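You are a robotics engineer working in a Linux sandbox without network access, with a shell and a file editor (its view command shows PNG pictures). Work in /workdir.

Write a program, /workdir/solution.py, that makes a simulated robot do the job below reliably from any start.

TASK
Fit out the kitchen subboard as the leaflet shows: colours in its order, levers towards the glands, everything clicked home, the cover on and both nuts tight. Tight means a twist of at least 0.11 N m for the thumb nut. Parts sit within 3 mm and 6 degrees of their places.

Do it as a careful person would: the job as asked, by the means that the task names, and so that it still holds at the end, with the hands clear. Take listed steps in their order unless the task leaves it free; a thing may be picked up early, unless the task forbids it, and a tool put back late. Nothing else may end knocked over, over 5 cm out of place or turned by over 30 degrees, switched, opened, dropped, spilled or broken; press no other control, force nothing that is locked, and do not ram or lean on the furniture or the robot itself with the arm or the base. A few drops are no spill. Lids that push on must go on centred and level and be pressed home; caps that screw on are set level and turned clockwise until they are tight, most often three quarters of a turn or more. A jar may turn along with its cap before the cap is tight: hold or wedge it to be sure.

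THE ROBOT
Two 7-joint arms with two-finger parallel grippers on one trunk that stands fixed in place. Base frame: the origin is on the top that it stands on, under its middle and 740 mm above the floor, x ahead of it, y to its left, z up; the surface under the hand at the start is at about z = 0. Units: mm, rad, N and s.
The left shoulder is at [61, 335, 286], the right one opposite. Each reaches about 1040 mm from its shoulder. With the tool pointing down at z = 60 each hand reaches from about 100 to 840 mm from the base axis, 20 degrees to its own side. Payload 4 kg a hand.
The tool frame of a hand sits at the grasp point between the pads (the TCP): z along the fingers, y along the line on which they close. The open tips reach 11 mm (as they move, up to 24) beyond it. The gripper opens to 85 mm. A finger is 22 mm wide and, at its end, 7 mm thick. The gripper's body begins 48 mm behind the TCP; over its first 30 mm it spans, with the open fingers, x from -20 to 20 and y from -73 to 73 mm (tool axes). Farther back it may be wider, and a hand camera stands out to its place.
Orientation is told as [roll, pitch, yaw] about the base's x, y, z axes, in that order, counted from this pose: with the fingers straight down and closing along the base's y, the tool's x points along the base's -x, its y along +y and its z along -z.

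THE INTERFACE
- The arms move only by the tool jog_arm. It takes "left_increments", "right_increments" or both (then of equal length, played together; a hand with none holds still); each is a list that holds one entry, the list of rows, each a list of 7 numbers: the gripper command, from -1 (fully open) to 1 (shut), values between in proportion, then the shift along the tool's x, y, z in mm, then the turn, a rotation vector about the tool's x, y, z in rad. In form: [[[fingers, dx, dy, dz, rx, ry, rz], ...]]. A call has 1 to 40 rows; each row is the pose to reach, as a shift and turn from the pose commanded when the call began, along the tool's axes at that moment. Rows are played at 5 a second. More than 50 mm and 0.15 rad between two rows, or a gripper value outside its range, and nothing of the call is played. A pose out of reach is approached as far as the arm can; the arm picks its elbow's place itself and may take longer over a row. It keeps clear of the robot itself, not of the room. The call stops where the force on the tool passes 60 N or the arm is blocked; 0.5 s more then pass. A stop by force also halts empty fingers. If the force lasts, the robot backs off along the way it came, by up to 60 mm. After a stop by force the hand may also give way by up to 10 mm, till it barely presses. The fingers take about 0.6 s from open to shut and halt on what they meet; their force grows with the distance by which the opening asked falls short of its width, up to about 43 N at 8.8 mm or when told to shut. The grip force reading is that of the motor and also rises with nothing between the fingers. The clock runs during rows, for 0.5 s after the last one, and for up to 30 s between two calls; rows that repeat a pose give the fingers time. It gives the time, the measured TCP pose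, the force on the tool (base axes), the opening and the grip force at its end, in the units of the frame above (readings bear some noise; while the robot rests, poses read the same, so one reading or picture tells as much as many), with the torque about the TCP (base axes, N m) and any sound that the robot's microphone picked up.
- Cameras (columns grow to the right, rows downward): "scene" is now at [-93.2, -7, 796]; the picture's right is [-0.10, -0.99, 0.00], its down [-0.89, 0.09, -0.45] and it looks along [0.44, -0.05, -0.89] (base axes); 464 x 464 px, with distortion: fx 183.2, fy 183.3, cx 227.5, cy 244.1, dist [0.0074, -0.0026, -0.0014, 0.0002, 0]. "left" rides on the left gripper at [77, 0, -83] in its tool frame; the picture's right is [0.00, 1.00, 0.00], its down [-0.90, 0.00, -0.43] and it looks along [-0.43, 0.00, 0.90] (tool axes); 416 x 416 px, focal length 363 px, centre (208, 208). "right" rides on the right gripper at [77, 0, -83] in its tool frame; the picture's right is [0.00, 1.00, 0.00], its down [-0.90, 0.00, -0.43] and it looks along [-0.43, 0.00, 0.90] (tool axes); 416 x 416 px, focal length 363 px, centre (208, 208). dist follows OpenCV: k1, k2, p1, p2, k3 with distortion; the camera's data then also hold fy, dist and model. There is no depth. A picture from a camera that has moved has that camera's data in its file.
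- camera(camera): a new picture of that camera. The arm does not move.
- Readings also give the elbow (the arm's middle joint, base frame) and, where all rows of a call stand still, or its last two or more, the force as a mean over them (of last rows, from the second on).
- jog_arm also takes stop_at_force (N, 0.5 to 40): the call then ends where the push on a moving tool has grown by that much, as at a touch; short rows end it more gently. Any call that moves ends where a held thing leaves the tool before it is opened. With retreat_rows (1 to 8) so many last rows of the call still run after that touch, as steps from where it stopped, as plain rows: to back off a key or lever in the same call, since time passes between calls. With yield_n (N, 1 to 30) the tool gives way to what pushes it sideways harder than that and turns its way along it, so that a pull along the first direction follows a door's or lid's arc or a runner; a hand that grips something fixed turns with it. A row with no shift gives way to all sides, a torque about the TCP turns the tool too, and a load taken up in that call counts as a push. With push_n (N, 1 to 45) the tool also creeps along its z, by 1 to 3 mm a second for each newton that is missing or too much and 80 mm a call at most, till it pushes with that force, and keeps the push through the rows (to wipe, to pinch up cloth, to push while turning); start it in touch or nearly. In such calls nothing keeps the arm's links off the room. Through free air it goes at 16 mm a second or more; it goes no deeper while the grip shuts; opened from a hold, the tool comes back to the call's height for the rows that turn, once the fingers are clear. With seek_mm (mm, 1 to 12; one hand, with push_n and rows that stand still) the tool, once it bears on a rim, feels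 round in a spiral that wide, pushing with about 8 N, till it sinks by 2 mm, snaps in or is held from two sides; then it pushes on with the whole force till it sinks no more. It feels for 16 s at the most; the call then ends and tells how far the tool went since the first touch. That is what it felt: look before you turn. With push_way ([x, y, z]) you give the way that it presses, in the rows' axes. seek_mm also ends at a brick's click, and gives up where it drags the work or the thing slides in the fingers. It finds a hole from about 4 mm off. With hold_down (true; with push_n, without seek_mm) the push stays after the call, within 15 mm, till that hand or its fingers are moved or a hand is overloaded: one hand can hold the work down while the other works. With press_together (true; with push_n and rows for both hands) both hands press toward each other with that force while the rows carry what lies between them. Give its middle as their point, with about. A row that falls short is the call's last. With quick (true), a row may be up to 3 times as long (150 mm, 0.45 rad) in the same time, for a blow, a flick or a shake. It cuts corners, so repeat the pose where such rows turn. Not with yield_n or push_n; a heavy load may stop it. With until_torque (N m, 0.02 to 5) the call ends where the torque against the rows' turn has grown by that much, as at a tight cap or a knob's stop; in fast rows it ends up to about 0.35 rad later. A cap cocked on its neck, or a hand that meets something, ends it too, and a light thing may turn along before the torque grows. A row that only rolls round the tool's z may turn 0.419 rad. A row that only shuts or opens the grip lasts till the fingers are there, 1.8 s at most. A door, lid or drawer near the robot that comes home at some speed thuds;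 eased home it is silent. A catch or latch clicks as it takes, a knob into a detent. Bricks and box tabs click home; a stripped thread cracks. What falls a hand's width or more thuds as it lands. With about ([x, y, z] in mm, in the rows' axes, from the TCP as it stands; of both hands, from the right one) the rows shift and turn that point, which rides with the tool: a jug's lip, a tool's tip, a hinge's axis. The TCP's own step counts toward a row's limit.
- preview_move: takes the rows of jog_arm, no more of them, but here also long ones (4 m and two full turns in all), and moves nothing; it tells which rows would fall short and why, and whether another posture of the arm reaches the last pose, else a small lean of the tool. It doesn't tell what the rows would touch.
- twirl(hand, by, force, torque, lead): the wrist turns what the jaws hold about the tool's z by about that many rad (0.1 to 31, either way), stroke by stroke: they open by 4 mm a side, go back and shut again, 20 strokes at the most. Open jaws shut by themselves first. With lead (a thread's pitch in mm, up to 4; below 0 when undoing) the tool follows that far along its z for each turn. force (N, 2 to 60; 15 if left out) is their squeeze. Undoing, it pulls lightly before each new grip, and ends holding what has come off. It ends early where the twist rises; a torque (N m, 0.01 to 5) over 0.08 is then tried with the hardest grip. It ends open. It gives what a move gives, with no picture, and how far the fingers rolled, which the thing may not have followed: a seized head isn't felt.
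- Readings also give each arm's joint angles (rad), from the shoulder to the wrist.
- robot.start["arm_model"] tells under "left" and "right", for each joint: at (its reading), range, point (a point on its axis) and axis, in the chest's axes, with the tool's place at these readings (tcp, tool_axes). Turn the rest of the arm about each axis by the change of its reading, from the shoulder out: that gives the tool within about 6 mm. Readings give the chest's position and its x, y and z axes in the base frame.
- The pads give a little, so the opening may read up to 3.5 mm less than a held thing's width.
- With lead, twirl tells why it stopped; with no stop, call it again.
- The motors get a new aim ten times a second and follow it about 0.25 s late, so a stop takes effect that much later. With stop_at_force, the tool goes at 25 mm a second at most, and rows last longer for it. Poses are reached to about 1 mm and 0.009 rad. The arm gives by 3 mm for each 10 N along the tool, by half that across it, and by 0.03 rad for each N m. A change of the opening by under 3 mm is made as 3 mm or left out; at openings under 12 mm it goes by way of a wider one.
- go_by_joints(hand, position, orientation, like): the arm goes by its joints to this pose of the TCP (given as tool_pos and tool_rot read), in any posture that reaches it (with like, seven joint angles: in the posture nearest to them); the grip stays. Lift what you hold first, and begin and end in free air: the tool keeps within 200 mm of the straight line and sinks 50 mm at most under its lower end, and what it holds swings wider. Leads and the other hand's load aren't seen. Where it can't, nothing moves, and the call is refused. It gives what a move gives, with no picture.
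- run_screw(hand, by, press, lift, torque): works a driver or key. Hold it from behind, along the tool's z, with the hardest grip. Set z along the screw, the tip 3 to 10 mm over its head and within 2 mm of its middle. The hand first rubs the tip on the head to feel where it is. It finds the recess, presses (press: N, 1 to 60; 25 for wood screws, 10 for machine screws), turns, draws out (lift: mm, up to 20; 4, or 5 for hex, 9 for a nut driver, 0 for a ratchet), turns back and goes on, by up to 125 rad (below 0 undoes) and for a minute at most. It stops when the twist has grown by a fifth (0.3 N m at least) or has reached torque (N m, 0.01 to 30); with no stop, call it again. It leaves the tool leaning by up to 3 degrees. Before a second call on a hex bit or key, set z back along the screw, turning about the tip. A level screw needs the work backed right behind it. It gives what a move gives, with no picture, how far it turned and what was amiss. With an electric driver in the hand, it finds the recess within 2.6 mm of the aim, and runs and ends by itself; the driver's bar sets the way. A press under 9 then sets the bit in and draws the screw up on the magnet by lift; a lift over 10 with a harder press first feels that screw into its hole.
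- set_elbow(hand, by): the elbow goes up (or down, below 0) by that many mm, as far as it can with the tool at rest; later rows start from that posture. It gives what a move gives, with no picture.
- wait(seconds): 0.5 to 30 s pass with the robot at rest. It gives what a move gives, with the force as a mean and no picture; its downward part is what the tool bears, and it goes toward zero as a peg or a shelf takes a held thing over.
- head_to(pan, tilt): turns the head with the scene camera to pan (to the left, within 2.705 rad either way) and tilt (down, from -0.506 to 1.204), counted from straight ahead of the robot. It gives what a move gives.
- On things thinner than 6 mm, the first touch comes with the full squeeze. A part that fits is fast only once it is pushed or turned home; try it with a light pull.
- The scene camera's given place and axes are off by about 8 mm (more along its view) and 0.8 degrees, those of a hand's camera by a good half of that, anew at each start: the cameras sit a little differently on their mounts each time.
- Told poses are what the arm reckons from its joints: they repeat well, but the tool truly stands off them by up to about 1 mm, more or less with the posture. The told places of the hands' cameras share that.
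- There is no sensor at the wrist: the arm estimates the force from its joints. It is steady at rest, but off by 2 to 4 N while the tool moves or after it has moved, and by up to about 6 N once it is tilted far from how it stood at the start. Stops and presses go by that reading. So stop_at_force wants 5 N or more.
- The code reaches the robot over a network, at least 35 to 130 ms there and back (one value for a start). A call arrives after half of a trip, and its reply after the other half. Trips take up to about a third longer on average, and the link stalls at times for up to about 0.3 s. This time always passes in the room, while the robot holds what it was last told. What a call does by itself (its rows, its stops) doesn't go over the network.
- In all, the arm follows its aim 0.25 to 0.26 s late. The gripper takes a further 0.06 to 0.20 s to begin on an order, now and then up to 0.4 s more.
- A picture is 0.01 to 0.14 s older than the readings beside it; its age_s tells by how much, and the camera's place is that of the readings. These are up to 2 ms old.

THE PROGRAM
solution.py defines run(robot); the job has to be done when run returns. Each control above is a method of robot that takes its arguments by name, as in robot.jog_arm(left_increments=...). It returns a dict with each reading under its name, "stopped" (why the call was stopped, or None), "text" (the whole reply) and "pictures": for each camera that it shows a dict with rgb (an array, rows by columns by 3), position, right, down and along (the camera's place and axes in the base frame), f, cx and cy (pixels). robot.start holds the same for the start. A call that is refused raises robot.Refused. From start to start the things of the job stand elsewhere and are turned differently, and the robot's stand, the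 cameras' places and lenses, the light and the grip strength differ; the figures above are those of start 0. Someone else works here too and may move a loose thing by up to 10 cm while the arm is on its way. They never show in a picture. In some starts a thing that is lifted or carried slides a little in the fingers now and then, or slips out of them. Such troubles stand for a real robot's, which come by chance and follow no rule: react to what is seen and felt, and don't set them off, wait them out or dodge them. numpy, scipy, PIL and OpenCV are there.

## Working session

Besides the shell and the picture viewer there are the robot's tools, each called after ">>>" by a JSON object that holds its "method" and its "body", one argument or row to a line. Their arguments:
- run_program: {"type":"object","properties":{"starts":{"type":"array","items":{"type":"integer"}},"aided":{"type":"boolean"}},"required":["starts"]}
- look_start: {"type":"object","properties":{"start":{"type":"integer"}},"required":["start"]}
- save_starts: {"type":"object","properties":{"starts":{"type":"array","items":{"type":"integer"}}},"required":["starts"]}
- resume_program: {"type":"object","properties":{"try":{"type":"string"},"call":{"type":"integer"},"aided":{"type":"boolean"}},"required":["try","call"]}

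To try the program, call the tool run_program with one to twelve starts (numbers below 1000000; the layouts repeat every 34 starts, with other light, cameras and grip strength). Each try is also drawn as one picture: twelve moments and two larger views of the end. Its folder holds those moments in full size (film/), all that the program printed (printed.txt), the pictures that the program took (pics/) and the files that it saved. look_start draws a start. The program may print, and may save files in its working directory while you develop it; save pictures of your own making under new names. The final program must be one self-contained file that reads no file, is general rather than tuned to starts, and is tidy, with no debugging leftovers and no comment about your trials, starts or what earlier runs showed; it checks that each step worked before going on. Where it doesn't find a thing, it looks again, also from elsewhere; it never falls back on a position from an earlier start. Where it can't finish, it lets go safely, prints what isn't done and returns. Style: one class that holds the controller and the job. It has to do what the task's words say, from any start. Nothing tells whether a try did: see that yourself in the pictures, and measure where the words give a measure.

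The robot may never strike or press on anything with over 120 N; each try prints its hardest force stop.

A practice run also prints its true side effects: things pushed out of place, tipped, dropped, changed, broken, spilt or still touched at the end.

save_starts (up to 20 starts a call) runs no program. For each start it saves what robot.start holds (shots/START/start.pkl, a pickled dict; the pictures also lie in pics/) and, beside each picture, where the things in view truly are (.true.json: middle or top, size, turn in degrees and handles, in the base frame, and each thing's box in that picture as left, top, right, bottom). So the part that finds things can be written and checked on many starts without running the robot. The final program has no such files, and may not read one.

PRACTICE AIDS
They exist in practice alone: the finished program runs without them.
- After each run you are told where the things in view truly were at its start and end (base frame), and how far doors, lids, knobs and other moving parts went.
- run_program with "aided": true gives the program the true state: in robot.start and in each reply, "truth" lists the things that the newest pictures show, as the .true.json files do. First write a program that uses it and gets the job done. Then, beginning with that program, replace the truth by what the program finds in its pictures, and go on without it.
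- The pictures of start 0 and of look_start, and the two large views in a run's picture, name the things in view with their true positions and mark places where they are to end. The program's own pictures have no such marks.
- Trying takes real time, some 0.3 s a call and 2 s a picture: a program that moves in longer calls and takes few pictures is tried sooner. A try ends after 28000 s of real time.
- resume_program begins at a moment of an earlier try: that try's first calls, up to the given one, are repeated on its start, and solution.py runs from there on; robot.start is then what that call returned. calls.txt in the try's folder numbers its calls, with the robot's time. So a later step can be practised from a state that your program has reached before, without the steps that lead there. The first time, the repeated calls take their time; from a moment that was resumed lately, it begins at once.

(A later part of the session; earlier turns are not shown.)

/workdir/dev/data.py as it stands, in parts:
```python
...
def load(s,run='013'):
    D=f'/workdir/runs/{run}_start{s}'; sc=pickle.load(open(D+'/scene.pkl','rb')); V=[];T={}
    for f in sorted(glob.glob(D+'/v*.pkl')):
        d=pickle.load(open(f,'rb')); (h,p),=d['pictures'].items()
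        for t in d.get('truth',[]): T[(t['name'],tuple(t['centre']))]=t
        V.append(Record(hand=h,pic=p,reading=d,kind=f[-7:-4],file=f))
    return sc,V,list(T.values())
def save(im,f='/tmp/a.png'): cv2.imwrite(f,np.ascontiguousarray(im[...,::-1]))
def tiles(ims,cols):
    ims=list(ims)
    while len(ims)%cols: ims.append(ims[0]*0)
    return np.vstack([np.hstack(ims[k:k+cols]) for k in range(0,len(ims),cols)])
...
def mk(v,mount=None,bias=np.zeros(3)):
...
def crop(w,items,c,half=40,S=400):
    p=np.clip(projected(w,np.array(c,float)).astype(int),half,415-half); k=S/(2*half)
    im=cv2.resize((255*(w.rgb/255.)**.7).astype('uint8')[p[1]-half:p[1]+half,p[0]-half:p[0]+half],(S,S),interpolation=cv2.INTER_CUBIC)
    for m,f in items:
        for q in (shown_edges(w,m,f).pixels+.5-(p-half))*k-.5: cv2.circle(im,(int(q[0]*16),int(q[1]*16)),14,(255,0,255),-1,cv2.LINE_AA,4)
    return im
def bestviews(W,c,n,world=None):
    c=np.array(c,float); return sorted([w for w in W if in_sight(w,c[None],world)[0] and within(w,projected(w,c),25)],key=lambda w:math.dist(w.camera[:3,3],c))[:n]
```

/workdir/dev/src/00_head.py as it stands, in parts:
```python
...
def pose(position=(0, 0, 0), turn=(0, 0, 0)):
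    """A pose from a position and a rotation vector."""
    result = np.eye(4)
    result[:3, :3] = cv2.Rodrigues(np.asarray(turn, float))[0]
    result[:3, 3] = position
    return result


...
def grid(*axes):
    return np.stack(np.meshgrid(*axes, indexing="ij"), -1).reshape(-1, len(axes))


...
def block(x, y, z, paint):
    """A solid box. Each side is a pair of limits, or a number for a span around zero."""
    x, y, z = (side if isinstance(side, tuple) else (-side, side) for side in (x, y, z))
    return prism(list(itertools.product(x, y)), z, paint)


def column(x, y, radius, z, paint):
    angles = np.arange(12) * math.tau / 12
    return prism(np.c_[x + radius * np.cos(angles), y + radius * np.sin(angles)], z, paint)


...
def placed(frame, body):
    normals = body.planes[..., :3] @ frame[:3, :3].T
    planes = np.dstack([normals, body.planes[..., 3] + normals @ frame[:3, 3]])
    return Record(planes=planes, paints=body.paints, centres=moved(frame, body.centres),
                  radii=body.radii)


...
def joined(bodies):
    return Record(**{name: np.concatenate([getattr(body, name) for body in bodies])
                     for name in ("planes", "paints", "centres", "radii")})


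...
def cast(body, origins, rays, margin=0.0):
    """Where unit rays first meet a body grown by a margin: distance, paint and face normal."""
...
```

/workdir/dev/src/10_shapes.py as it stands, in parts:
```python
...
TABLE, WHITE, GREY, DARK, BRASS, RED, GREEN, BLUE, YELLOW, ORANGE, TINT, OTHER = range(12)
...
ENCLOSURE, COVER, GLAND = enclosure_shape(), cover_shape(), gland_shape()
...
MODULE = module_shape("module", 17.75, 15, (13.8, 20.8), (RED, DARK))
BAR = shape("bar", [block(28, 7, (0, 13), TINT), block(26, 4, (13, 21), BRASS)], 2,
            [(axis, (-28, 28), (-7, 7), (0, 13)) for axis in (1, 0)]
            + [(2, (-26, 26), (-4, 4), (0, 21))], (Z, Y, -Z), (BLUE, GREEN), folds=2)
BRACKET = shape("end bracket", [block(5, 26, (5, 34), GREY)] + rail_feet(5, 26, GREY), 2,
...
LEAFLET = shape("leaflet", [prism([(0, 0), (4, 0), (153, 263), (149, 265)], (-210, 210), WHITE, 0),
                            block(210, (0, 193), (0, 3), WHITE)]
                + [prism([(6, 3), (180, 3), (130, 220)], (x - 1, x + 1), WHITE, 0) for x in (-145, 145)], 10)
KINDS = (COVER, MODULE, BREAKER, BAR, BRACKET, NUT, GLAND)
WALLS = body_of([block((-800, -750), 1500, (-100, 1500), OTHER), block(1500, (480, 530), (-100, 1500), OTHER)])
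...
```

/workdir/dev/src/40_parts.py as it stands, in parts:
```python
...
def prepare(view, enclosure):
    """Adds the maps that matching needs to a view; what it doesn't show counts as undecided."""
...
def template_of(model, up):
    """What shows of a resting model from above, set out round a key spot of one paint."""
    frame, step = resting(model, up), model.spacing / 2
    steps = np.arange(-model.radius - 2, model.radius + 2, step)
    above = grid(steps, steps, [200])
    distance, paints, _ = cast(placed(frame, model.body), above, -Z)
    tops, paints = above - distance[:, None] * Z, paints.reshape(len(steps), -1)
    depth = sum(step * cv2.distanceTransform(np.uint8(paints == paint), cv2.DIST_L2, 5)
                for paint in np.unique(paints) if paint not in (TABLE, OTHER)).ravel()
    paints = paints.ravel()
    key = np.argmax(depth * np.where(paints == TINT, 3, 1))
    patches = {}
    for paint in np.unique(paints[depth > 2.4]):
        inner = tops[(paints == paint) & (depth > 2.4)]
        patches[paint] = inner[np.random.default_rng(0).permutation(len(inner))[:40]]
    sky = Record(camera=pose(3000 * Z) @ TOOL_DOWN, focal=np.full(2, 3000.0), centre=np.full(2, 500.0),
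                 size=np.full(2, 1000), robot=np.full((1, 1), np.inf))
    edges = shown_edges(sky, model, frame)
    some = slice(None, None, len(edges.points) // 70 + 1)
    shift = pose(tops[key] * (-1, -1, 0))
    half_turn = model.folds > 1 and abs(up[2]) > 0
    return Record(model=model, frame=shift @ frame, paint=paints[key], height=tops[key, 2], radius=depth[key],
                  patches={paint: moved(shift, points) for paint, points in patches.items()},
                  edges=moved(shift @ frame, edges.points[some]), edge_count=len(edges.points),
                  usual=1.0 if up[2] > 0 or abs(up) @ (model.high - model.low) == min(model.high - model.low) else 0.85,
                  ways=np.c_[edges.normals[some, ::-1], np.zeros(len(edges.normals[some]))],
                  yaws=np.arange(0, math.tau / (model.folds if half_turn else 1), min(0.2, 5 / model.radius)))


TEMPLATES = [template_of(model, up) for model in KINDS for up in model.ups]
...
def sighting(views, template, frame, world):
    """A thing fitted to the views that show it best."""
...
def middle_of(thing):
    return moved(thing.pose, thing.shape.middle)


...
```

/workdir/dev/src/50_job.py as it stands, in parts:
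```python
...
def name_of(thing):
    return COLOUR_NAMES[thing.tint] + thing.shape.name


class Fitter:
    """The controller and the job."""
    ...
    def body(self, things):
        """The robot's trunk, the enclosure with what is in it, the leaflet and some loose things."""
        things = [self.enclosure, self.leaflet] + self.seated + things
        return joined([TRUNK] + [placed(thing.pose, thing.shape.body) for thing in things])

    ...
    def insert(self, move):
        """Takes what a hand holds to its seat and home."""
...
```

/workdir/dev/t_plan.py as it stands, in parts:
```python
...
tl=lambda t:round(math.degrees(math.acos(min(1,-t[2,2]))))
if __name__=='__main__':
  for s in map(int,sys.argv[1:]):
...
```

```bash
cd /workdir; for s in 0 1 2 3 4 5; do echo == $s; grep -E "^(SURVEY|TROUBLE| PICK|Traceback)" runs/014_start$s/log.txt | cut -c1-170 | head -8; done; tail -3 runs/014_start5/log.txt; cat runs/014_start5/printed.txt | tail -5
```

```text
== 0
SURVEY 177.8 pictures 21 cpu 79 enc [326.4, -100.2, 0.1] missing []
 PICK left blue bar@[442.8, 382.2, 7.0] yaw-169 up[-0.0, 1.0, 0.0] s0.48 w56 tilt 30>60 cost 166 open 72 to [147.0, -440.0, 2.0]
 PICK right blue bar@[146.8, -440.4, 10.8] yaw-30 up[0.0, 0.0, 1.0] s1.00 w14 tilt 22>22 cost 28 open 30 SEAT
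TROUBLE the blue bar wasn't where it had been
TROUBLE no blue bar was found
TROUBLE no blue bar was found
TROUBLE no blue bar was found
TROUBLE no blue bar was found
== 1
SURVEY 150.1 pictures 18 cpu 64 enc [327.1, -100.2, 0.0] missing []
 PICK left blue bar@[470.8, 251.9, 7.0] yaw83 up[0.0, 1.0, 0.0] s0.64 w21 tilt 3>3 cost 43 open 37 to [592.0, 111.0, 9.0]
TROUBLE the fingers missed the blue bar
 PICK left blue bar@[470.6, 252.1, 7.0] yaw84 up[-0.0, 1.0, -0.0] s0.66 w21 tilt 3>3 cost 41 open 37 to [592.0, 111.0, 9.0]
TROUBLE the blue bar wasn't where it had been
 PICK left blue bar@[417.4, 324.1, 7.0] yaw83 up[0.0, 1.0, 0.0] s0.66 w56 tilt 45>45 cost 74 open 72 to [506.0, 240.0, 2.0]
 PICK left blue bar@[506.5, 240.1, 10.4] yaw0 up[0.0, 0.0, 1.0] s1.00 w14 tilt 3>3 cost 12 open 30 SEAT
TROUBLE the blue bar wasn't where it had been
== 2
SURVEY 170.8 pictures 21 cpu 71 enc [327.0, -100.2, 0.4] missing []
 PICK left blue bar@[413.4, 354.8, 7.0] yaw-152 up[-0.0, 1.0, -0.0] s0.56 w56 tilt 30>60 cost 64 open 72 to [587.0, 240.0, 2.0]
TROUBLE the arm didn't get where it should
 PICK left blue bar@[586.7, 240.1, 7.3] yaw180 up[0.0, 1.0, 0.0] s1.00 w56 tilt 60>30 cost 67 open 72 to [467.0, -40.0, 2.0]
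 PICK left blue bar@[467.0, -40.0, 10.9] yaw90 up[0.0, 0.0, 1.0] s1.00 w14 tilt 0>0 cost 11 open 30 SEAT
TROUBLE the blue bar wasn't where it had been
TROUBLE no blue bar was found
TROUBLE no blue bar was found
== 3
SURVEY 197.5 pictures 25 cpu 89 enc [327.2, -0.2, -0.4] missing []
 PICK left blue bar@[572.6, 396.8, 7.0] yaw-163 up[-0.0, 1.0, 0.0] s0.57 w56 tilt 45>45 cost 66 open 72 to [467.0, -260.0, 2.0]
 PICK left blue bar@[467.2, -260.2, 10.2] yaw90 up[0.0, 0.0, 1.0] s1.00 w14 tilt 7>7 cost 13 open 30 SEAT
TROUBLE the blue bar wasn't where it had been
TROUBLE no blue bar was found
TROUBLE no blue bar was found
TROUBLE no blue bar was found
TROUBLE no blue bar was found
== 4
SURVEY 195.2 pictures 22 cpu 74 enc [277.2, -50.0, 0.3] missing []
TROUBLE no way to take hold of the blue bar was found
TROUBLE no way to take hold of the blue bar was found
TROUBLE no way to take hold of the blue bar was found
TROUBLE no way to take hold of the blue bar was found
TROUBLE no way to take hold of the blue bar was found
TROUBLE no way to take hold of the blue bar was found
TROUBLE no way to take hold of the blue bar was found
== 5
SURVEY 184.0 pictures 23 cpu 81 enc [326.6, -100.7, 0.7] missing []
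 PICK left blue bar@[446.5, 385.5, 7.0] yaw118 up[0.0, 1.0, 0.0] s0.47 w56 tilt 30>60 cost 67 open 72 to [586.0, -321.0, 2.0]
 PICK right blue bar@[586.4, -320.8, 10.9] yaw90 up[0.0, 0.0, 1.0] s1.00 w14 tilt 0>0 cost 13 open 30 SEAT
TROUBLE the blue bar wasn't where it had been
   176 picture right
   177 t521 r go_  {'dq': 0.03} -> [18.4, 165.4, 334.2] F [0.0, 1.0, 0.0] w 85.1
   178 picture right
```

```bash
cd /workdir; awk '/^SURVEY/{p=1} p' runs/014_start0/log.txt | cut -c1-170 | head -75; echo; awk '/^ATTEMPT/{p=1} p' runs/014_start1/log.txt | cut -c1-170 | head -24
```

```text
SURVEY 177.8 pictures 21 cpu 79 enc [326.4, -100.2, 0.1] missing []
   cover@[397.7, -448.6, 23.0] yaw4 up[-0.0, -0.0, 1.0] s0.63
   gland@[319.9, -296.7, 10.0] yaw125 up[-0.0, 0.0, 1.0] s0.63
   thumb nut@[409.2, -296.4, 8.0] yaw20 up[-0.0, 0.0, 1.0] s0.54
   green bar@[522.0, 240.8, 7.0] yaw37 up[0.0, 1.0, -0.0] s0.65
   blue breaker@[405.2, 135.5, 38.0] yaw-80 up[-0.0, 0.0, 1.0] s0.60
   blue breaker@[395.3, 86.7, 38.1] yaw-99 up[-0.0, 0.0, 1.0] s0.63
   end bracket@[628.2, 242.2, 5.0] yaw91 up[1.0, -0.0, -0.0] s0.47
   orange breaker@[139.1, -31.9, 38.1] yaw-89 up[-0.0, 0.0, 1.0] s0.60
   gland@[200.8, -215.6, 10.0] yaw137 up[0.0, 0.0, 1.0] s0.58
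   gland@[116.0, -104.8, 10.0] yaw155 up[0.0, 0.0, 1.0] s0.58
   yellow breaker@[155.1, 83.6, 38.2] yaw-102 up[-0.0, 0.0, 1.0] s0.58
   thumb nut@[59.8, -101.0, 8.0] yaw-8 up[-0.0, 0.0, 1.0] s0.57
   gland@[146.8, -184.4, 10.0] yaw88 up[-0.0, 0.0, 1.0] s0.60
   black module@[241.9, 366.5, 17.8] yaw94 up[1.0, -0.0, -0.0] s0.67
   red module@[374.2, 321.3, 38.1] yaw-90 up[0.0, -0.0, 1.0] s0.67
   green breaker@[162.4, 142.2, 38.0] yaw-78 up[-0.0, 0.0, 1.0] s0.65
   blue breaker@[177.5, 262.0, 38.0] yaw-108 up[0.0, 0.0, 1.0] s0.62
   yellow breaker@[273.9, 164.2, 38.1] yaw-93 up[-0.0, -0.0, 1.0] s0.61
   green breaker@[345.5, 215.1, 38.0] yaw-102 up[-0.0, -0.0, 1.0] s0.60
   blue bar@[442.8, 382.2, 7.0] yaw-169 up[-0.0, 1.0, 0.0] s0.48
ATTEMPT call 51 step 0 blue bar t178 cpu 79
 PICK left blue bar@[442.8, 382.2, 7.0] yaw-169 up[-0.0, 1.0, 0.0] s0.48 w56 tilt 30>60 cost 166 open 72 to [147.0, -440.0, 2.0]
   52 t187 r go_  {'dq': 0.0} -> [587.4, -182.2, 350.7] F [0.0, 0.0, 1.0] w 85.1
   53 t191 r go_  {'dq': 0.03} -> [379.0, -597.0, 352.9] F [2.0, 0.0, -0.0] w 85.1
   54 t194 r go_  {'dq': 0.08} -> [36.5, -613.3, 340.2] F [1.0, 0.0, 1.0] w 85.1
   55 t197 l go_  {'dq': 0.03} -> [436.8, 412.2, 127.6] F [-1.0, 0.0, 0.0] w 85.1
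   56 picture left
    again blue bar@[443.9, 383.0, 7.0] yaw-169 up[-0.0, 1.0, 0.0] s0.67 shift [1.1, 0.7, -0.1]
   57 t199 l jog 2r [0.0, 0.0, 0.0]  -> [436.7, 412.6, 127.9] F [-1.0, 0.0, 0.0] w 72.4
   58 t204 l jog 7r [32.4, 1.4, 100.3] {'stop_at_force': 10} -> [442.3, 390.6, 24.2] F [-0.0, -2.0, -0.0] w 72.4
   59 t206 l jog 2r [0.0, 0.0, 0.0]  -> [442.4, 390.8, 24.5] F [-0.0, -2.0, 0.0] w 56.0
   60 t208 l jog 7r [-52.6, -0.1, -91.0]  -> [442.4, 391.7, 130.7] F [-1.0, -0.0, -2.0] w 56.0
   61 t212 l go_  {'dq': 0.01} -> [515.5, 180.5, 199.9] F [1.0, 0.0, -1.0] w 56.0
   62 t219 l go_  {'dq': 0.04} -> [155.3, -425.3, 124.0] F [0.0, -1.0, -2.0] w 56.0
   63 picture left
    measure shift [-0.04, 0.0, 0.34] turn [-0.0, 2.3, 0.0] support 0.7
   64 t225 l jog 7r [-83.4, -0.1, 48.6] {'stop_at_force': 10} -> [156.0, -425.7, 28.1] F [0.0, -2.0, -2.0] w 56.0
   65 t226 l jog 2r [-10.2, 0.2, 6.6] {'stop_at_force': 7} -> [155.0, -425.9, 19.9] F [-1.0, -0.0, -1.0] w 56.0 stopped=stopped in row 2 (left hand): the force on the too
    over [-0.21, -0.67, -1.45] [-0.5, -0.0, -0.2]
   66 t228 l jog 2r [0.0, 0.0, 0.0]  -> [155.0, -425.9, 19.8] F [-1.0, -0.0, -1.0] w 71.6
   67 t230 l jog 7r [68.6, -0.1, -88.5]  -> [174.3, -392.9, 125.2] F [0.0, -1.0, -1.0] w 71.6
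ATTEMPT call 67 step 0 blue bar t230 cpu 83
 PICK right blue bar@[146.8, -440.4, 10.8] yaw-30 up[0.0, 0.0, 1.0] s1.00 w14 tilt 22>22 cost 28 open 30 SEAT
   68 t235 l go_  {'dq': 0.02} -> [510.2, 60.2, 270.0] F [-0.0, -2.0, -1.0] w 71.6
   69 t239 l go_  {'dq': 0.14} -> [258.3, 533.0, 339.7] F [1.0, -0.0, -1.0] w 71.6
   70 t242 r go_  {'dq': 0.02} -> [168.6, -452.5, 131.9] F [2.0, 2.0, -0.0] w 85.1
   71 picture right
    lost blue bar@[146.8, -440.4, 10.8] yaw-30 up[0.0, 0.0, 1.0] s1.00
TROUBLE the blue bar wasn't where it had been
ATTEMPT call 71 step 0 blue bar t242 cpu 84
   72 t244 r go_  {'dq': 0.02} -> [188.0, -577.7, 327.9] F [1.0, 0.0, -2.0] w 85.1
   73 picture right
   74 t247 r go_  {'dq': 0.02} -> [265.6, -380.2, 333.3] F [2.0, 1.0, -1.0] w 85.1
   75 picture right
   76 t252 r go_  {'dq': 0.04} -> [220.8, -520.5, 327.6] F [1.0, 0.0, -1.0] w 85.1
   77 picture right
   78 t257 r go_  {'dq': 0.0} -> [410.4, -301.9, 350.4] F [1.0, -1.0, 0.0] w 85.1
   79 t260 r go_  {'dq': 0.06} -> [299.2, 40.2, 333.5] F [1.0, 1.0, 0.0] w 85.1
   80 picture right
   81 t264 r go_  {'dq': 0.03} -> [215.7, 179.8, 326.7] F [2.0, 1.0, -0.0] w 85.1
   82 picture right
   83 t271 r go_  {'dq': 0.02} -> [121.6, -183.5, 327.5] F [0.0, 1.0, 1.0] w 85.1
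   84 picture right
   85 t278 r go_  {'dq': 0.01} -> [571.6, -323.6, 326.8] F [0.0, 1.0, -1.0] w 85.1
   86 picture right
   87 t284 r go_  {'dq': 0.04} -> [529.0, 165.2, 332.9] F [1.0, -1.0, -1.0] w 85.1
   88 picture right
   89 t289 r go_  {'dq': 0.03} -> [314.6, 236.6, 327.7] F [2.0, 0.0, -0.0] w 85.1
   90 picture right
   91 t294 r go_  {'dq': 0.0} -> [518.7, -68.3, 339.5] F [0.0, 0.0, 0.0] w 85.1
   92 t296 r go_  {'dq': 0.03} -> [476.5, -380.5, 327.6] F [2.0, -1.0, -0.0] w 85.1
   93 picture right
   94 t301 r go_  {'dq': 0.24} -> [348.0, -520.1, 327.0] F [1.0, -0.0, -1.0] w 85.1
   95 picture right

ATTEMPT call 43 step 0 blue bar t150 cpu 64
 PICK left blue bar@[470.8, 251.9, 7.0] yaw83 up[0.0, 1.0, 0.0] s0.64 w21 tilt 3>3 cost 43 open 37 to [592.0, 111.0, 9.0]
   44 t163 r go_  {'dq': 0.1} -> [218.6, -627.1, 337.1] F [0.0, -1.0, -1.0] w 85.2
   45 t166 r go_  {'dq': 0.07} -> [36.2, -613.6, 340.1] F [1.0, -3.0, -0.0] w 85.2
   46 t171 l go_  {'dq': 0.02} -> [470.4, 248.5, 129.8] F [0.0, 2.0, -1.0] w 85.2
   47 picture left
    again blue bar@[470.6, 252.1, 7.0] yaw84 up[-0.0, 1.0, -0.0] s0.66 shift [-0.1, 0.2, 0.0]
   48 t174 l jog 2r [0.0, 0.0, 0.0]  -> [470.5, 248.7, 130.1] F [0.0, 2.0, -1.0] w 36.8
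   49 t179 l jog 6r [2.8, 0.3, 103.1] {'stop_at_force': 10} -> [469.5, 250.8, 27.4] F [-1.0, -0.0, 2.0] w 36.8
   50 t180 l jog 2r [0.0, 0.0, 0.0]  -> [470.3, 250.8, 26.7] F [0.0, -0.0, 0.0] w 0.0
   51 t182 l jog 2r [0.0, 0.0, 0.0]  -> [470.3, 250.7, 26.7] F [0.0, -0.0, 0.0] w 36.8
TROUBLE the fingers missed the blue bar
   52 t183 l jog 5r [-3.2, -0.3, -103.2]  -> [470.4, 249.3, 130.1] F [0.0, 0.0, -1.0] w 36.8
ATTEMPT call 52 step 0 blue bar t183 cpu 70
 PICK left blue bar@[470.6, 252.1, 7.0] yaw84 up[-0.0, 1.0, -0.0] s0.66 w21 tilt 3>3 cost 41 open 37 to [592.0, 111.0, 9.0]
   53 t190 l jog 2r [0.0, 0.0, 0.0]  -> [470.3, 249.2, 129.6] F [-0.0, 1.0, -1.0] w 85.2
   54 t200 l go_  {'dq': 0.04} -> [470.2, 248.4, 129.9] F [0.0, 1.0, -0.0] w 85.2
   55 picture left
    new blue bar@[417.4, 324.1, 7.0] yaw83 up[0.0, 1.0, 0.0] s0.66
    lost blue bar@[470.6, 252.1, 7.0] yaw84 up[-0.0, 1.0, -0.0] s0.66
TROUBLE the blue bar wasn't where it had been
ATTEMPT call 55 step 0 blue bar t200 cpu 76
 PICK left blue bar@[417.4, 324.1, 7.0] yaw83 up[0.0, 1.0, 0.0] s0.66 w56 tilt 45>45 cost 74 open 72 to [506.0, 240.0, 2.0]
   56 t209 l go_  {'dq': 0.02} -> [461.0, 319.1, 126.6] F [1.0, -1.0, 1.0] w 85.2
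```

```bash
cd /workdir/dev; cat >> data.py <<'E'
STATICS = [ENCLOSURE, LEAFLET, *KINDS, *TEMPLATES]
class Un(pickle.Unpickler):
    def persistent_load(self, k): return STATICS[k]
def unp(f): return Un(open(f,'rb')).load()
def vload(run,s,n):
    """view from a Dbg run; .d = the saved dict"""
    d=unp(f'/workdir/runs/{run:03d}_start{s}/v{n:04d}.pkl'); (h,p),=d['pictures'].items()
    w=mk(Record(hand=h,pic=p,reading=d,file=n),d['mount']); w.d=d; return w
def vlist(run,s): return [int(f[-8:-4]) for f in sorted(glob.glob(f'/workdir/runs/{run:03d}_start{s}/v*.pkl'))]
class Fake:
    class Refused(Exception): pass
def state(run,s,n):
    f=Fitter.__new__(Fitter); f.robot=Fake(); vars(f).update(unp(f'/workdir/runs/{run:03d}_start{s}/state{n:04d}.pkl')); return f
def of_view(w):
    f=Fitter.__new__(Fitter); f.enclosure,f.leaflet,f.loose,f.seated,f.last_seen=w.d['enc'],w.d['leaf'],w.d['loose'],w.d['seated'],[]; return f
def r1(v, n=1): return np.round(np.array(v, float), n).tolist()
def told(t):
    m = middle_of(t); return f"{name_of(t)}@{r1(m)} yaw{math.degrees(math.atan2(t.pose[1,0],t.pose[0,0])):.0f} up{r1(t.pose[2,:3],0)} s{getattr(t,'score',0):.2f}"
E
grep -B1 "lost blue" ../runs/014_start[0-5]/log.txt | grep picture | cut -c1-80
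cat > /tmp/t.py <<'E'
import sys; sys.path.insert(0,'/workdir/dev')
from data import *
import re,subprocess
ims=[]
for s in (0,1,2,3,5):
    L=open(f'/workdir/runs/014_start{s}/log.txt').read()
    n=int(re.findall(r'(\d+) picture \w+\n    lost blue bar.*s1.00',L)[0]); w=vload(14,s,n)
    t=[t for t in w.d['loose'] if t.score==1][0]
    f=of_view(w); prepare(w,f.enclosure.pose); r=sighting([w],t.template,t.pose,f.body([])); print(s,told(t),told(r))
    ims+=[crop(w,[],middle_of(t),70),crop(w,[(BAR,r.pose)],middle_of(t),70)]
save(tiles(ims,4))
E
python3 /tmp/t.py
```

```text
../runs/014_start0/log.txt-   71 picture right
../runs/014_start1/log.txt-   72 picture left
../runs/014_start3/log.txt-   88 picture left
../runs/014_start5/log.txt-   77 picture right
0 blue bar@[146.8, -440.4, 10.8] yaw-30 up[0.0, 0.0, 1.0] s1.00 bar@[145.8, -440.0, 10.8] yaw-30 up[0.0, -0.0, 1.0] s0.19
1 blue bar@[506.5, 240.1, 10.4] yaw0 up[0.0, 0.0, 1.0] s1.00 bar@[506.2, 239.8, 10.4] yaw-0 up[-0.0, -0.0, 1.0] s0.23Traceback (most recent call last):
  File "/tmp/t.py", line 7, in <module>
    n=int(re.findall(r'(\d+) picture \w+\n    lost blue bar.*s1.00',L)[0]); w=vload(14,s,n)
          ~~~~~~~~~~~~~~~~~~~~~~~~~~~~~~~~~~~~~~~~~~~~~~~~~~~~~~~~~~~~^^^
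IndexError: list index out of range
```

View /tmp/a.png

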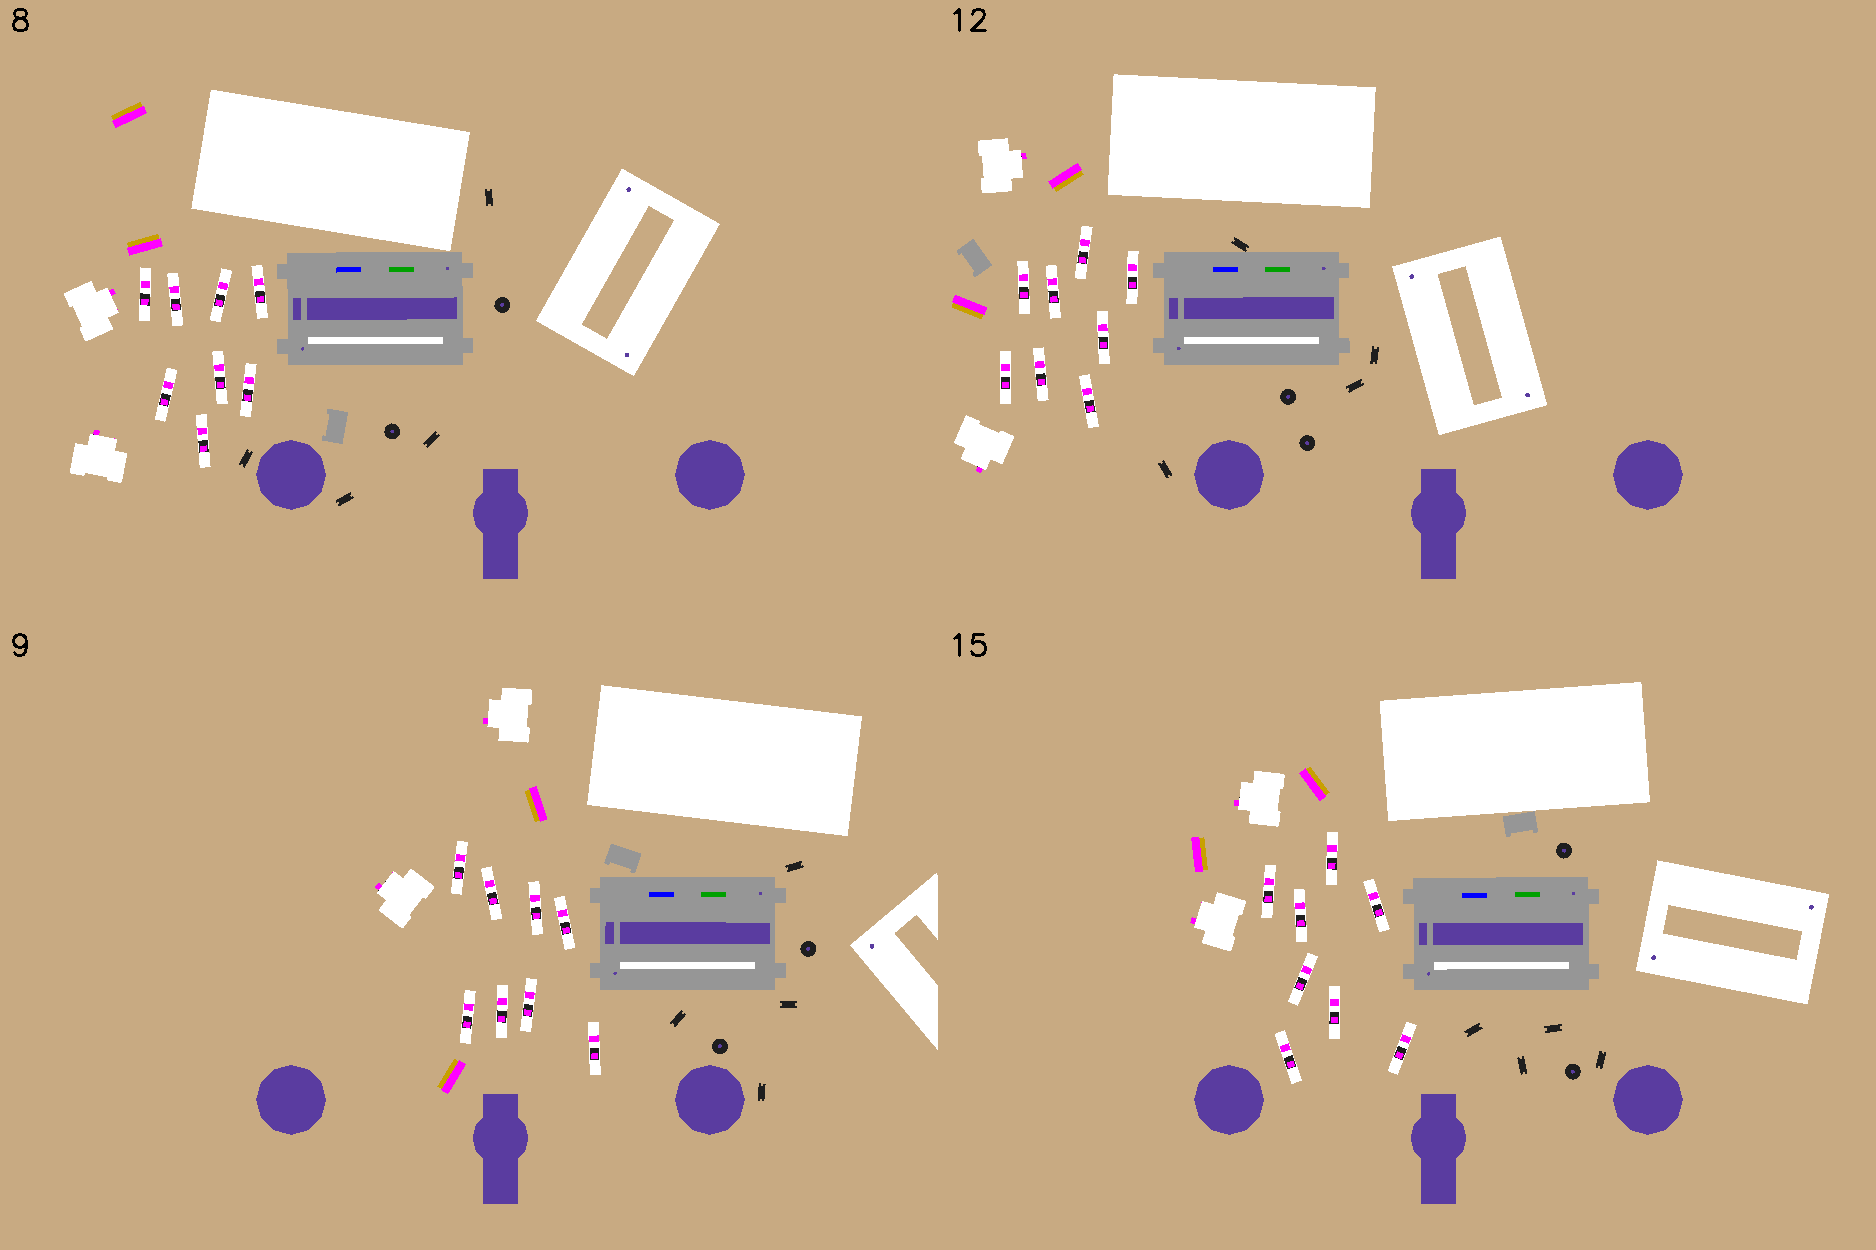

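```bash
cd /workdir/dev; sed -i 's/for s in (0,1,2,3,5)/for s in (0,1,3,5)/' /tmp/t.py; python3 /tmp/t.py; grep -A3 -B3 "wasn't where" ../runs/014_start2/log.txt | cut -c1-150| head; grep -B8 "didn't get" ../runs/014_start2/log.txt | cut -c1-200
```

```text
0 blue bar@[146.8, -440.4, 10.8] yaw-30 up[0.0, 0.0, 1.0] s1.00 bar@[145.8, -440.0, 10.8] yaw-30 up[0.0, -0.0, 1.0] s0.19
1 blue bar@[506.5, 240.1, 10.4] yaw0 up[0.0, 0.0, 1.0] s1.00 bar@[506.2, 239.8, 10.4] yaw-0 up[-0.0, -0.0, 1.0] s0.23
3 blue bar@[467.2, -260.2, 10.2] yaw90 up[0.0, 0.0, 1.0] s1.00 bar@[467.0, -259.6, 10.2] yaw91 up[0.0, -0.0, 1.0] s0.13
5 blue bar@[586.4, -320.8, 10.9] yaw90 up[0.0, 0.0, 1.0] s1.00 bar@[586.4, -321.5, 10.9] yaw90 up[0.0, 0.0, 1.0] s0.25
    new end bracket@[420.7, -109.1, 17.0] yaw0 up[-0.0, -0.0, 1.0] s0.39
    new end bracket@[420.6, -46.7, 17.0] yaw-0 up[-0.0, 0.0, 1.0] s0.37
    lost blue bar@[467.0, -40.0, 10.9] yaw90 up[0.0, 0.0, 1.0] s1.00
TROUBLE the blue bar wasn't where it had been
ATTEMPT call 84 step 0 blue bar t263 cpu 83
   85 t266 l go_  {'dq': 0.04} -> [530.6, 55.3, 334.2] F [-0.0, -1.0, 0.0] w 85.2
   86 picture left
   55 t187 l go_  {'dq': 0.02} -> [398.3, 382.2, 127.6] F [0.0, 1.0, -0.0] w 85.2
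   56 picture left
    again blue bar@[413.0, 354.9, 7.0] yaw-152 up[0.0, 1.0, 0.0] s0.65 shift [-0.4, 0.1, -0.0]
   57 t189 l jog 2r [0.0, 0.0, 0.0]  -> [398.4, 382.3, 127.9] F [0.0, 1.0, -0.0] w 72.5
   58 t194 l jog 7r [31.8, 0.1, 100.7] {'stop_at_force': 10} -> [409.8, 362.0, 24.8] F [-0.0, 2.0, 0.0] w 72.5
   59 t196 l jog 2r [0.0, 0.0, 0.0]  -> [409.6, 361.9, 24.8] F [-1.0, 2.0, 0.0] w 56.1
   60 t198 l jog 7r [-52.3, -0.0, -90.9]  -> [409.0, 362.2, 129.8] F [-0.0, -1.0, -2.0] w 56.1
   REFUSED go_by_joints it found no way there; nothing moved
TROUBLE the arm didn't get where it should
```

View /tmp/a.png

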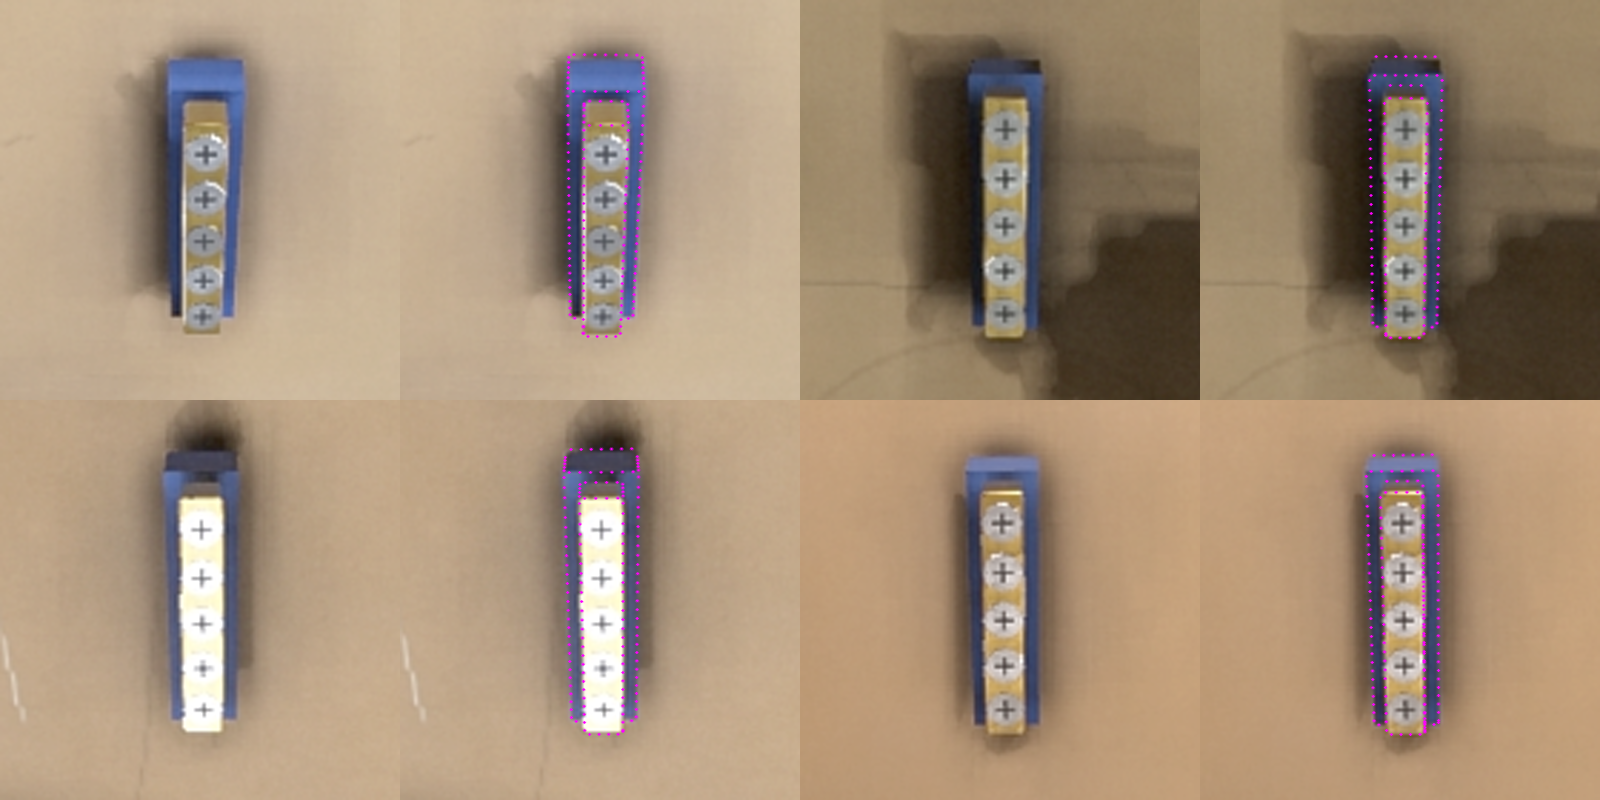

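```bash
cd /workdir/dev; cat t_map.py | head -30; ls ../runs/014_start4/state*; cat > t_smap.py <<'E'
from data import *
def mapof(f,k=1.0,x=(-150,850),y=(-750,750),extra=[]):
    xs=np.arange(x[1],x[0],-1/k); ys=np.arange(y[1],y[0],-1/k)
    b=joined([f.body(f.loose),placed(f.enclosure.pose,WALLS)]+extra)
    P=grid(xs,ys,[1900]); p=np.concatenate([cast(b,c,-Z)[1] for c in np.array_split(P,40)]).reshape(len(xs),-1)
    pal=np.uint8([(198,168,128),(255,255,255),(150,150,150),(30,30,30),(200,160,0),(255,0,0),(0,160,0),(0,0,255),(255,255,0),(255,128,0),(255,0,255),(90,60,160)])
    return np.ascontiguousarray(pal[p])
if __name__=='__main__':
    ims=[]
    for a in sys.argv[1:]:
        r,s,n=map(int,a.split(':')); im=mapof(state(r,s,n),.6); cv2.putText(im,a,(5,25),0,.8,(0,0,0),2); ims.append(im)
    save(tiles(ims,min(2,len(ims))))
E
python3 t_smap.py 14:4:58 14:0:51
```

```text
from t_plan import *
ims=[]
for s in map(int,sys.argv[1:]):
    f=fitter(s); S=1.6; xs=np.arange(820,-180,-S); ys=np.arange(800,-700,-S)
    P=grid(xs,ys,[130]); B=f.body(f.loose); pa=np.concatenate([cast(B,c,-Z)[1] for c in np.array_split(P,20)]).reshape(len(xs),-1)
    C=np.array([(200,170,130),(255,255,255),(150,150,150),(30,30,30),(200,160,0),(255,0,0),(0,160,0),(0,0,255),(255,255,0),(255,128,0),(255,0,255),(90,60,160)],'uint8')
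    im=C[pa].copy(); cv2.putText(im,str(s),(10,30),0,1,(0,0,0),2); ims.append(im)
save(tiles(ims,2))
../runs/014_start4/state0058.pkl
```

View /tmp/a.png

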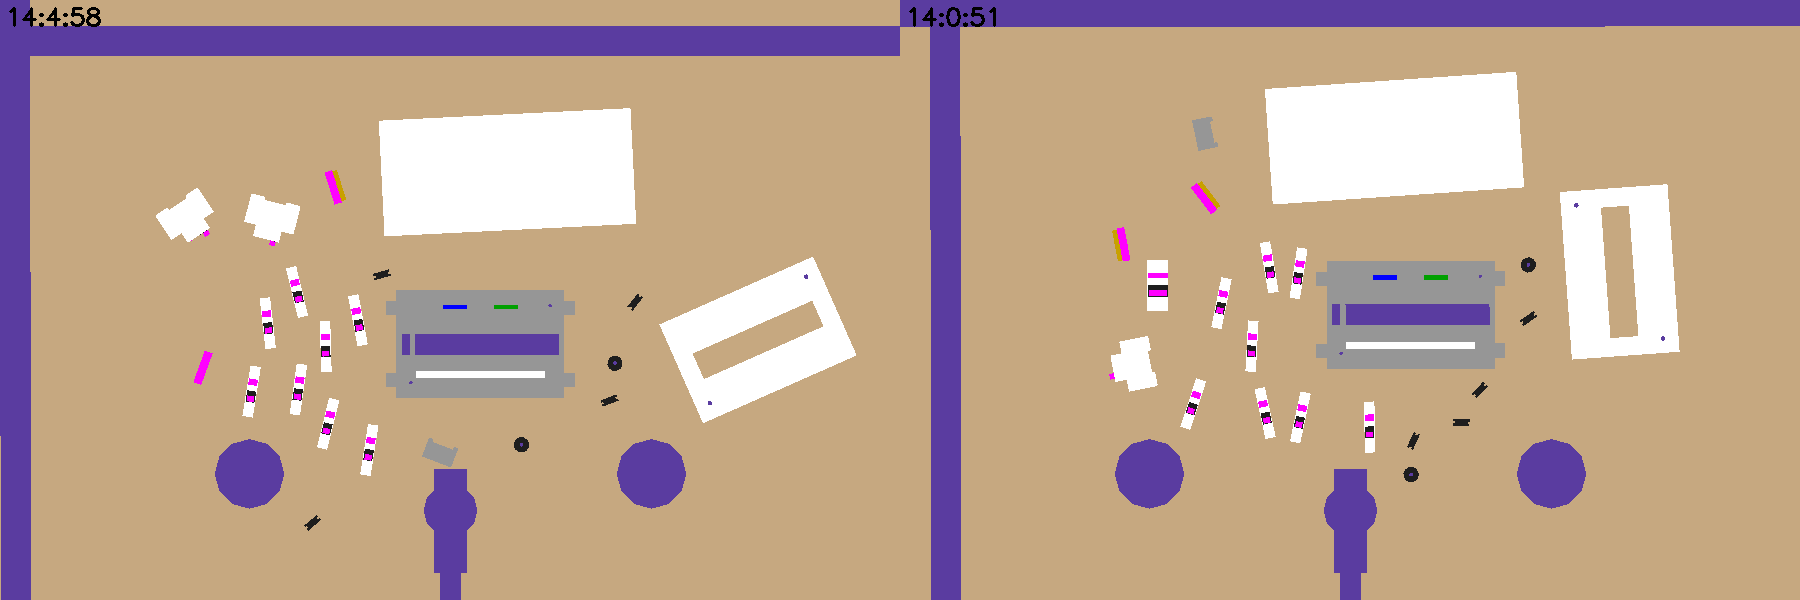

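```bash
cd /workdir/dev; python3 - <<'E'
import re
def sub(f,a,b,n=1):
    s=open(f).read(); assert s.count(a)>=1,(f,a); open(f,'w').write(s.replace(a,b))
sub('src/10_shapes.py','''block(26, 4, (13, 21), BRASS)], 2,
''','''block(26, 4, (13, 21), BRASS)]
            + [column(x, 0, 3.9, (20, 21.1), OTHER) for x in range(-20, 21, 10)], 2,
''')
sub('src/40_parts.py','''    for paint in np.unique(paints[depth > 2.4]):
        inner = tops[(paints == paint) & (depth > 2.4)]
''','''    deep = depth >= np.where(paints == paints[key], min(2.4, depth[key]), 2.4)
    for paint in np.unique(paints[deep]):
        inner = tops[(paints == paint) & deep]
''')
E
cat > ed.py <<'E'
def sub(f,a,b):
    f='/workdir/dev/src/'+f if '/' not in f else f
    s=open(f).read(); assert s.count(a)==1,(f,s.count(a),a); open(f,'w').write(s.replace(a,b))
def body(f,start,end,new):
    f='/workdir/dev/src/'+f
    s=open(f).read(); assert s.count(start)==1,(s.count(start),start); i=s.index(start); j=s.index(end,i+1) if end else len(s); open(f,'w').write(s[:i]+new+s[j:])
E
python3 /tmp/t.py; cat > /tmp/t2.py <<'E'
import sys; sys.path.insert(0,'/workdir/dev')
from data import *
for t in TEMPLATES: print(t.model.name,r1(t.frame[2,:3],0),t.paint,t.radius,t.usual,{int(k):len(v) for k,v in t.patches.items()})
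f=state(14,4,58); t=[t for t in f.loose if name_of(t)=='blue bar'][0]; print(told(t))
W=[vload(14,4,n) for n in vlist(14,4)]; B=bestviews(W,middle_of(t),4); print([w.file for w in B])
save(tiles([crop(w,[],middle_of(t),45) for w in B],4))
E
python3 /tmp/t2.py
```

```text
0 blue bar@[146.8, -440.4, 10.8] yaw-30 up[0.0, 0.0, 1.0] s1.00 blue bar@[145.8, -440.0, 10.8] yaw-30 up[0.0, 0.0, 1.0] s0.59
1 blue bar@[506.5, 240.1, 10.5] yaw0 up[0.0, 0.0, 1.0] s1.00 blue bar@[506.1, 239.8, 10.5] yaw-0 up[0.0, -0.0, 1.0] s0.42
3 blue bar@[467.2, -260.2, 10.3] yaw90 up[0.0, 0.0, 1.0] s1.00 blue bar@[467.0, -259.6, 10.3] yaw91 up[0.0, -0.0, 1.0] s0.62
5 blue bar@[586.4, -320.8, 11.0] yaw90 up[0.0, 0.0, 1.0] s1.00 blue bar@[586.4, -321.5, 11.0] yaw90 up[0.0, 0.0, 1.0] s0.77
cover [0.0, 0.0, 1.0] 1 35.0 1.0 {1: 40}
module [0.0, 0.0, 1.0] 10 5.0 1.0 {1: 40, 3: 40, 10: 40}
module [1.0, 0.0, 0.0] 1 28.0 1.0 {1: 40, 10: 24}
module [-1.0, 0.0, 0.0] 1 28.0 1.0 {1: 40, 10: 24}
module [0.0, 1.0, 0.0] 1 18.0 0.85 {1: 40, 10: 40}
module [0.0, -1.0, 0.0] 1 18.0 0.85 {1: 40, 10: 40}
breaker [0.0, 0.0, 1.0] 10 5.0 1.0 {1: 40, 3: 40, 10: 40}
breaker [1.0, 0.0, 0.0] 1 27.784494 1.0 {1: 40, 10: 24}
breaker [-1.0, 0.0, 0.0] 1 27.784494 1.0 {1: 40, 10: 24}
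breaker [0.0, 1.0, 0.0] 10 4.0 0.85 {1: 40, 10: 32}
breaker [0.0, -1.0, 0.0] 10 4.0 0.85 {1: 40, 10: 32}
bar [0.0, 0.0, 1.0] 10 2.0 1.0 {10: 40}
bar [0.0, 1.0, 0.0] 10 7.0 1.0 {4: 40, 10: 40}
bar [-0.0, 0.0, -1.0] 10 7.0 0.85 {10: 40}
end bracket [0.0, 0.0, 1.0] 2 5.0 1.0 {2: 40}
end bracket [1.0, 0.0, 0.0] 2 15.0 1.0 {2: 40}
end bracket [0.0, 1.0, 0.0] 2 5.0 0.85 {2: 40}
end bracket [-0.0, 0.0, -1.0] 2 5.0 0.85 {2: 40}
thumb nut [0.0, 0.0, 1.0] 3 5.25 1.0 {3: 40}
thumb nut [-0.0, 0.0, -1.0] 3 12.147673 1.0 {3: 40}
thumb nut [1.0, 0.0, 0.0] 3 8.238375 0.85 {3: 40}
gland [0.0, 0.0, 1.0] 3 6.0 1.0 {3: 40}
gland [0.0, 1.0, 0.0] 3 10.5 1.0 {3: 40}
gland [1.0, 0.0, 0.0] 3 6.0 0.85 {3: 40}
blue bar@[237.8, 412.5, 10.4] yaw-20 up[-0.0, 0.0, -1.0] s0.39
[46]
```

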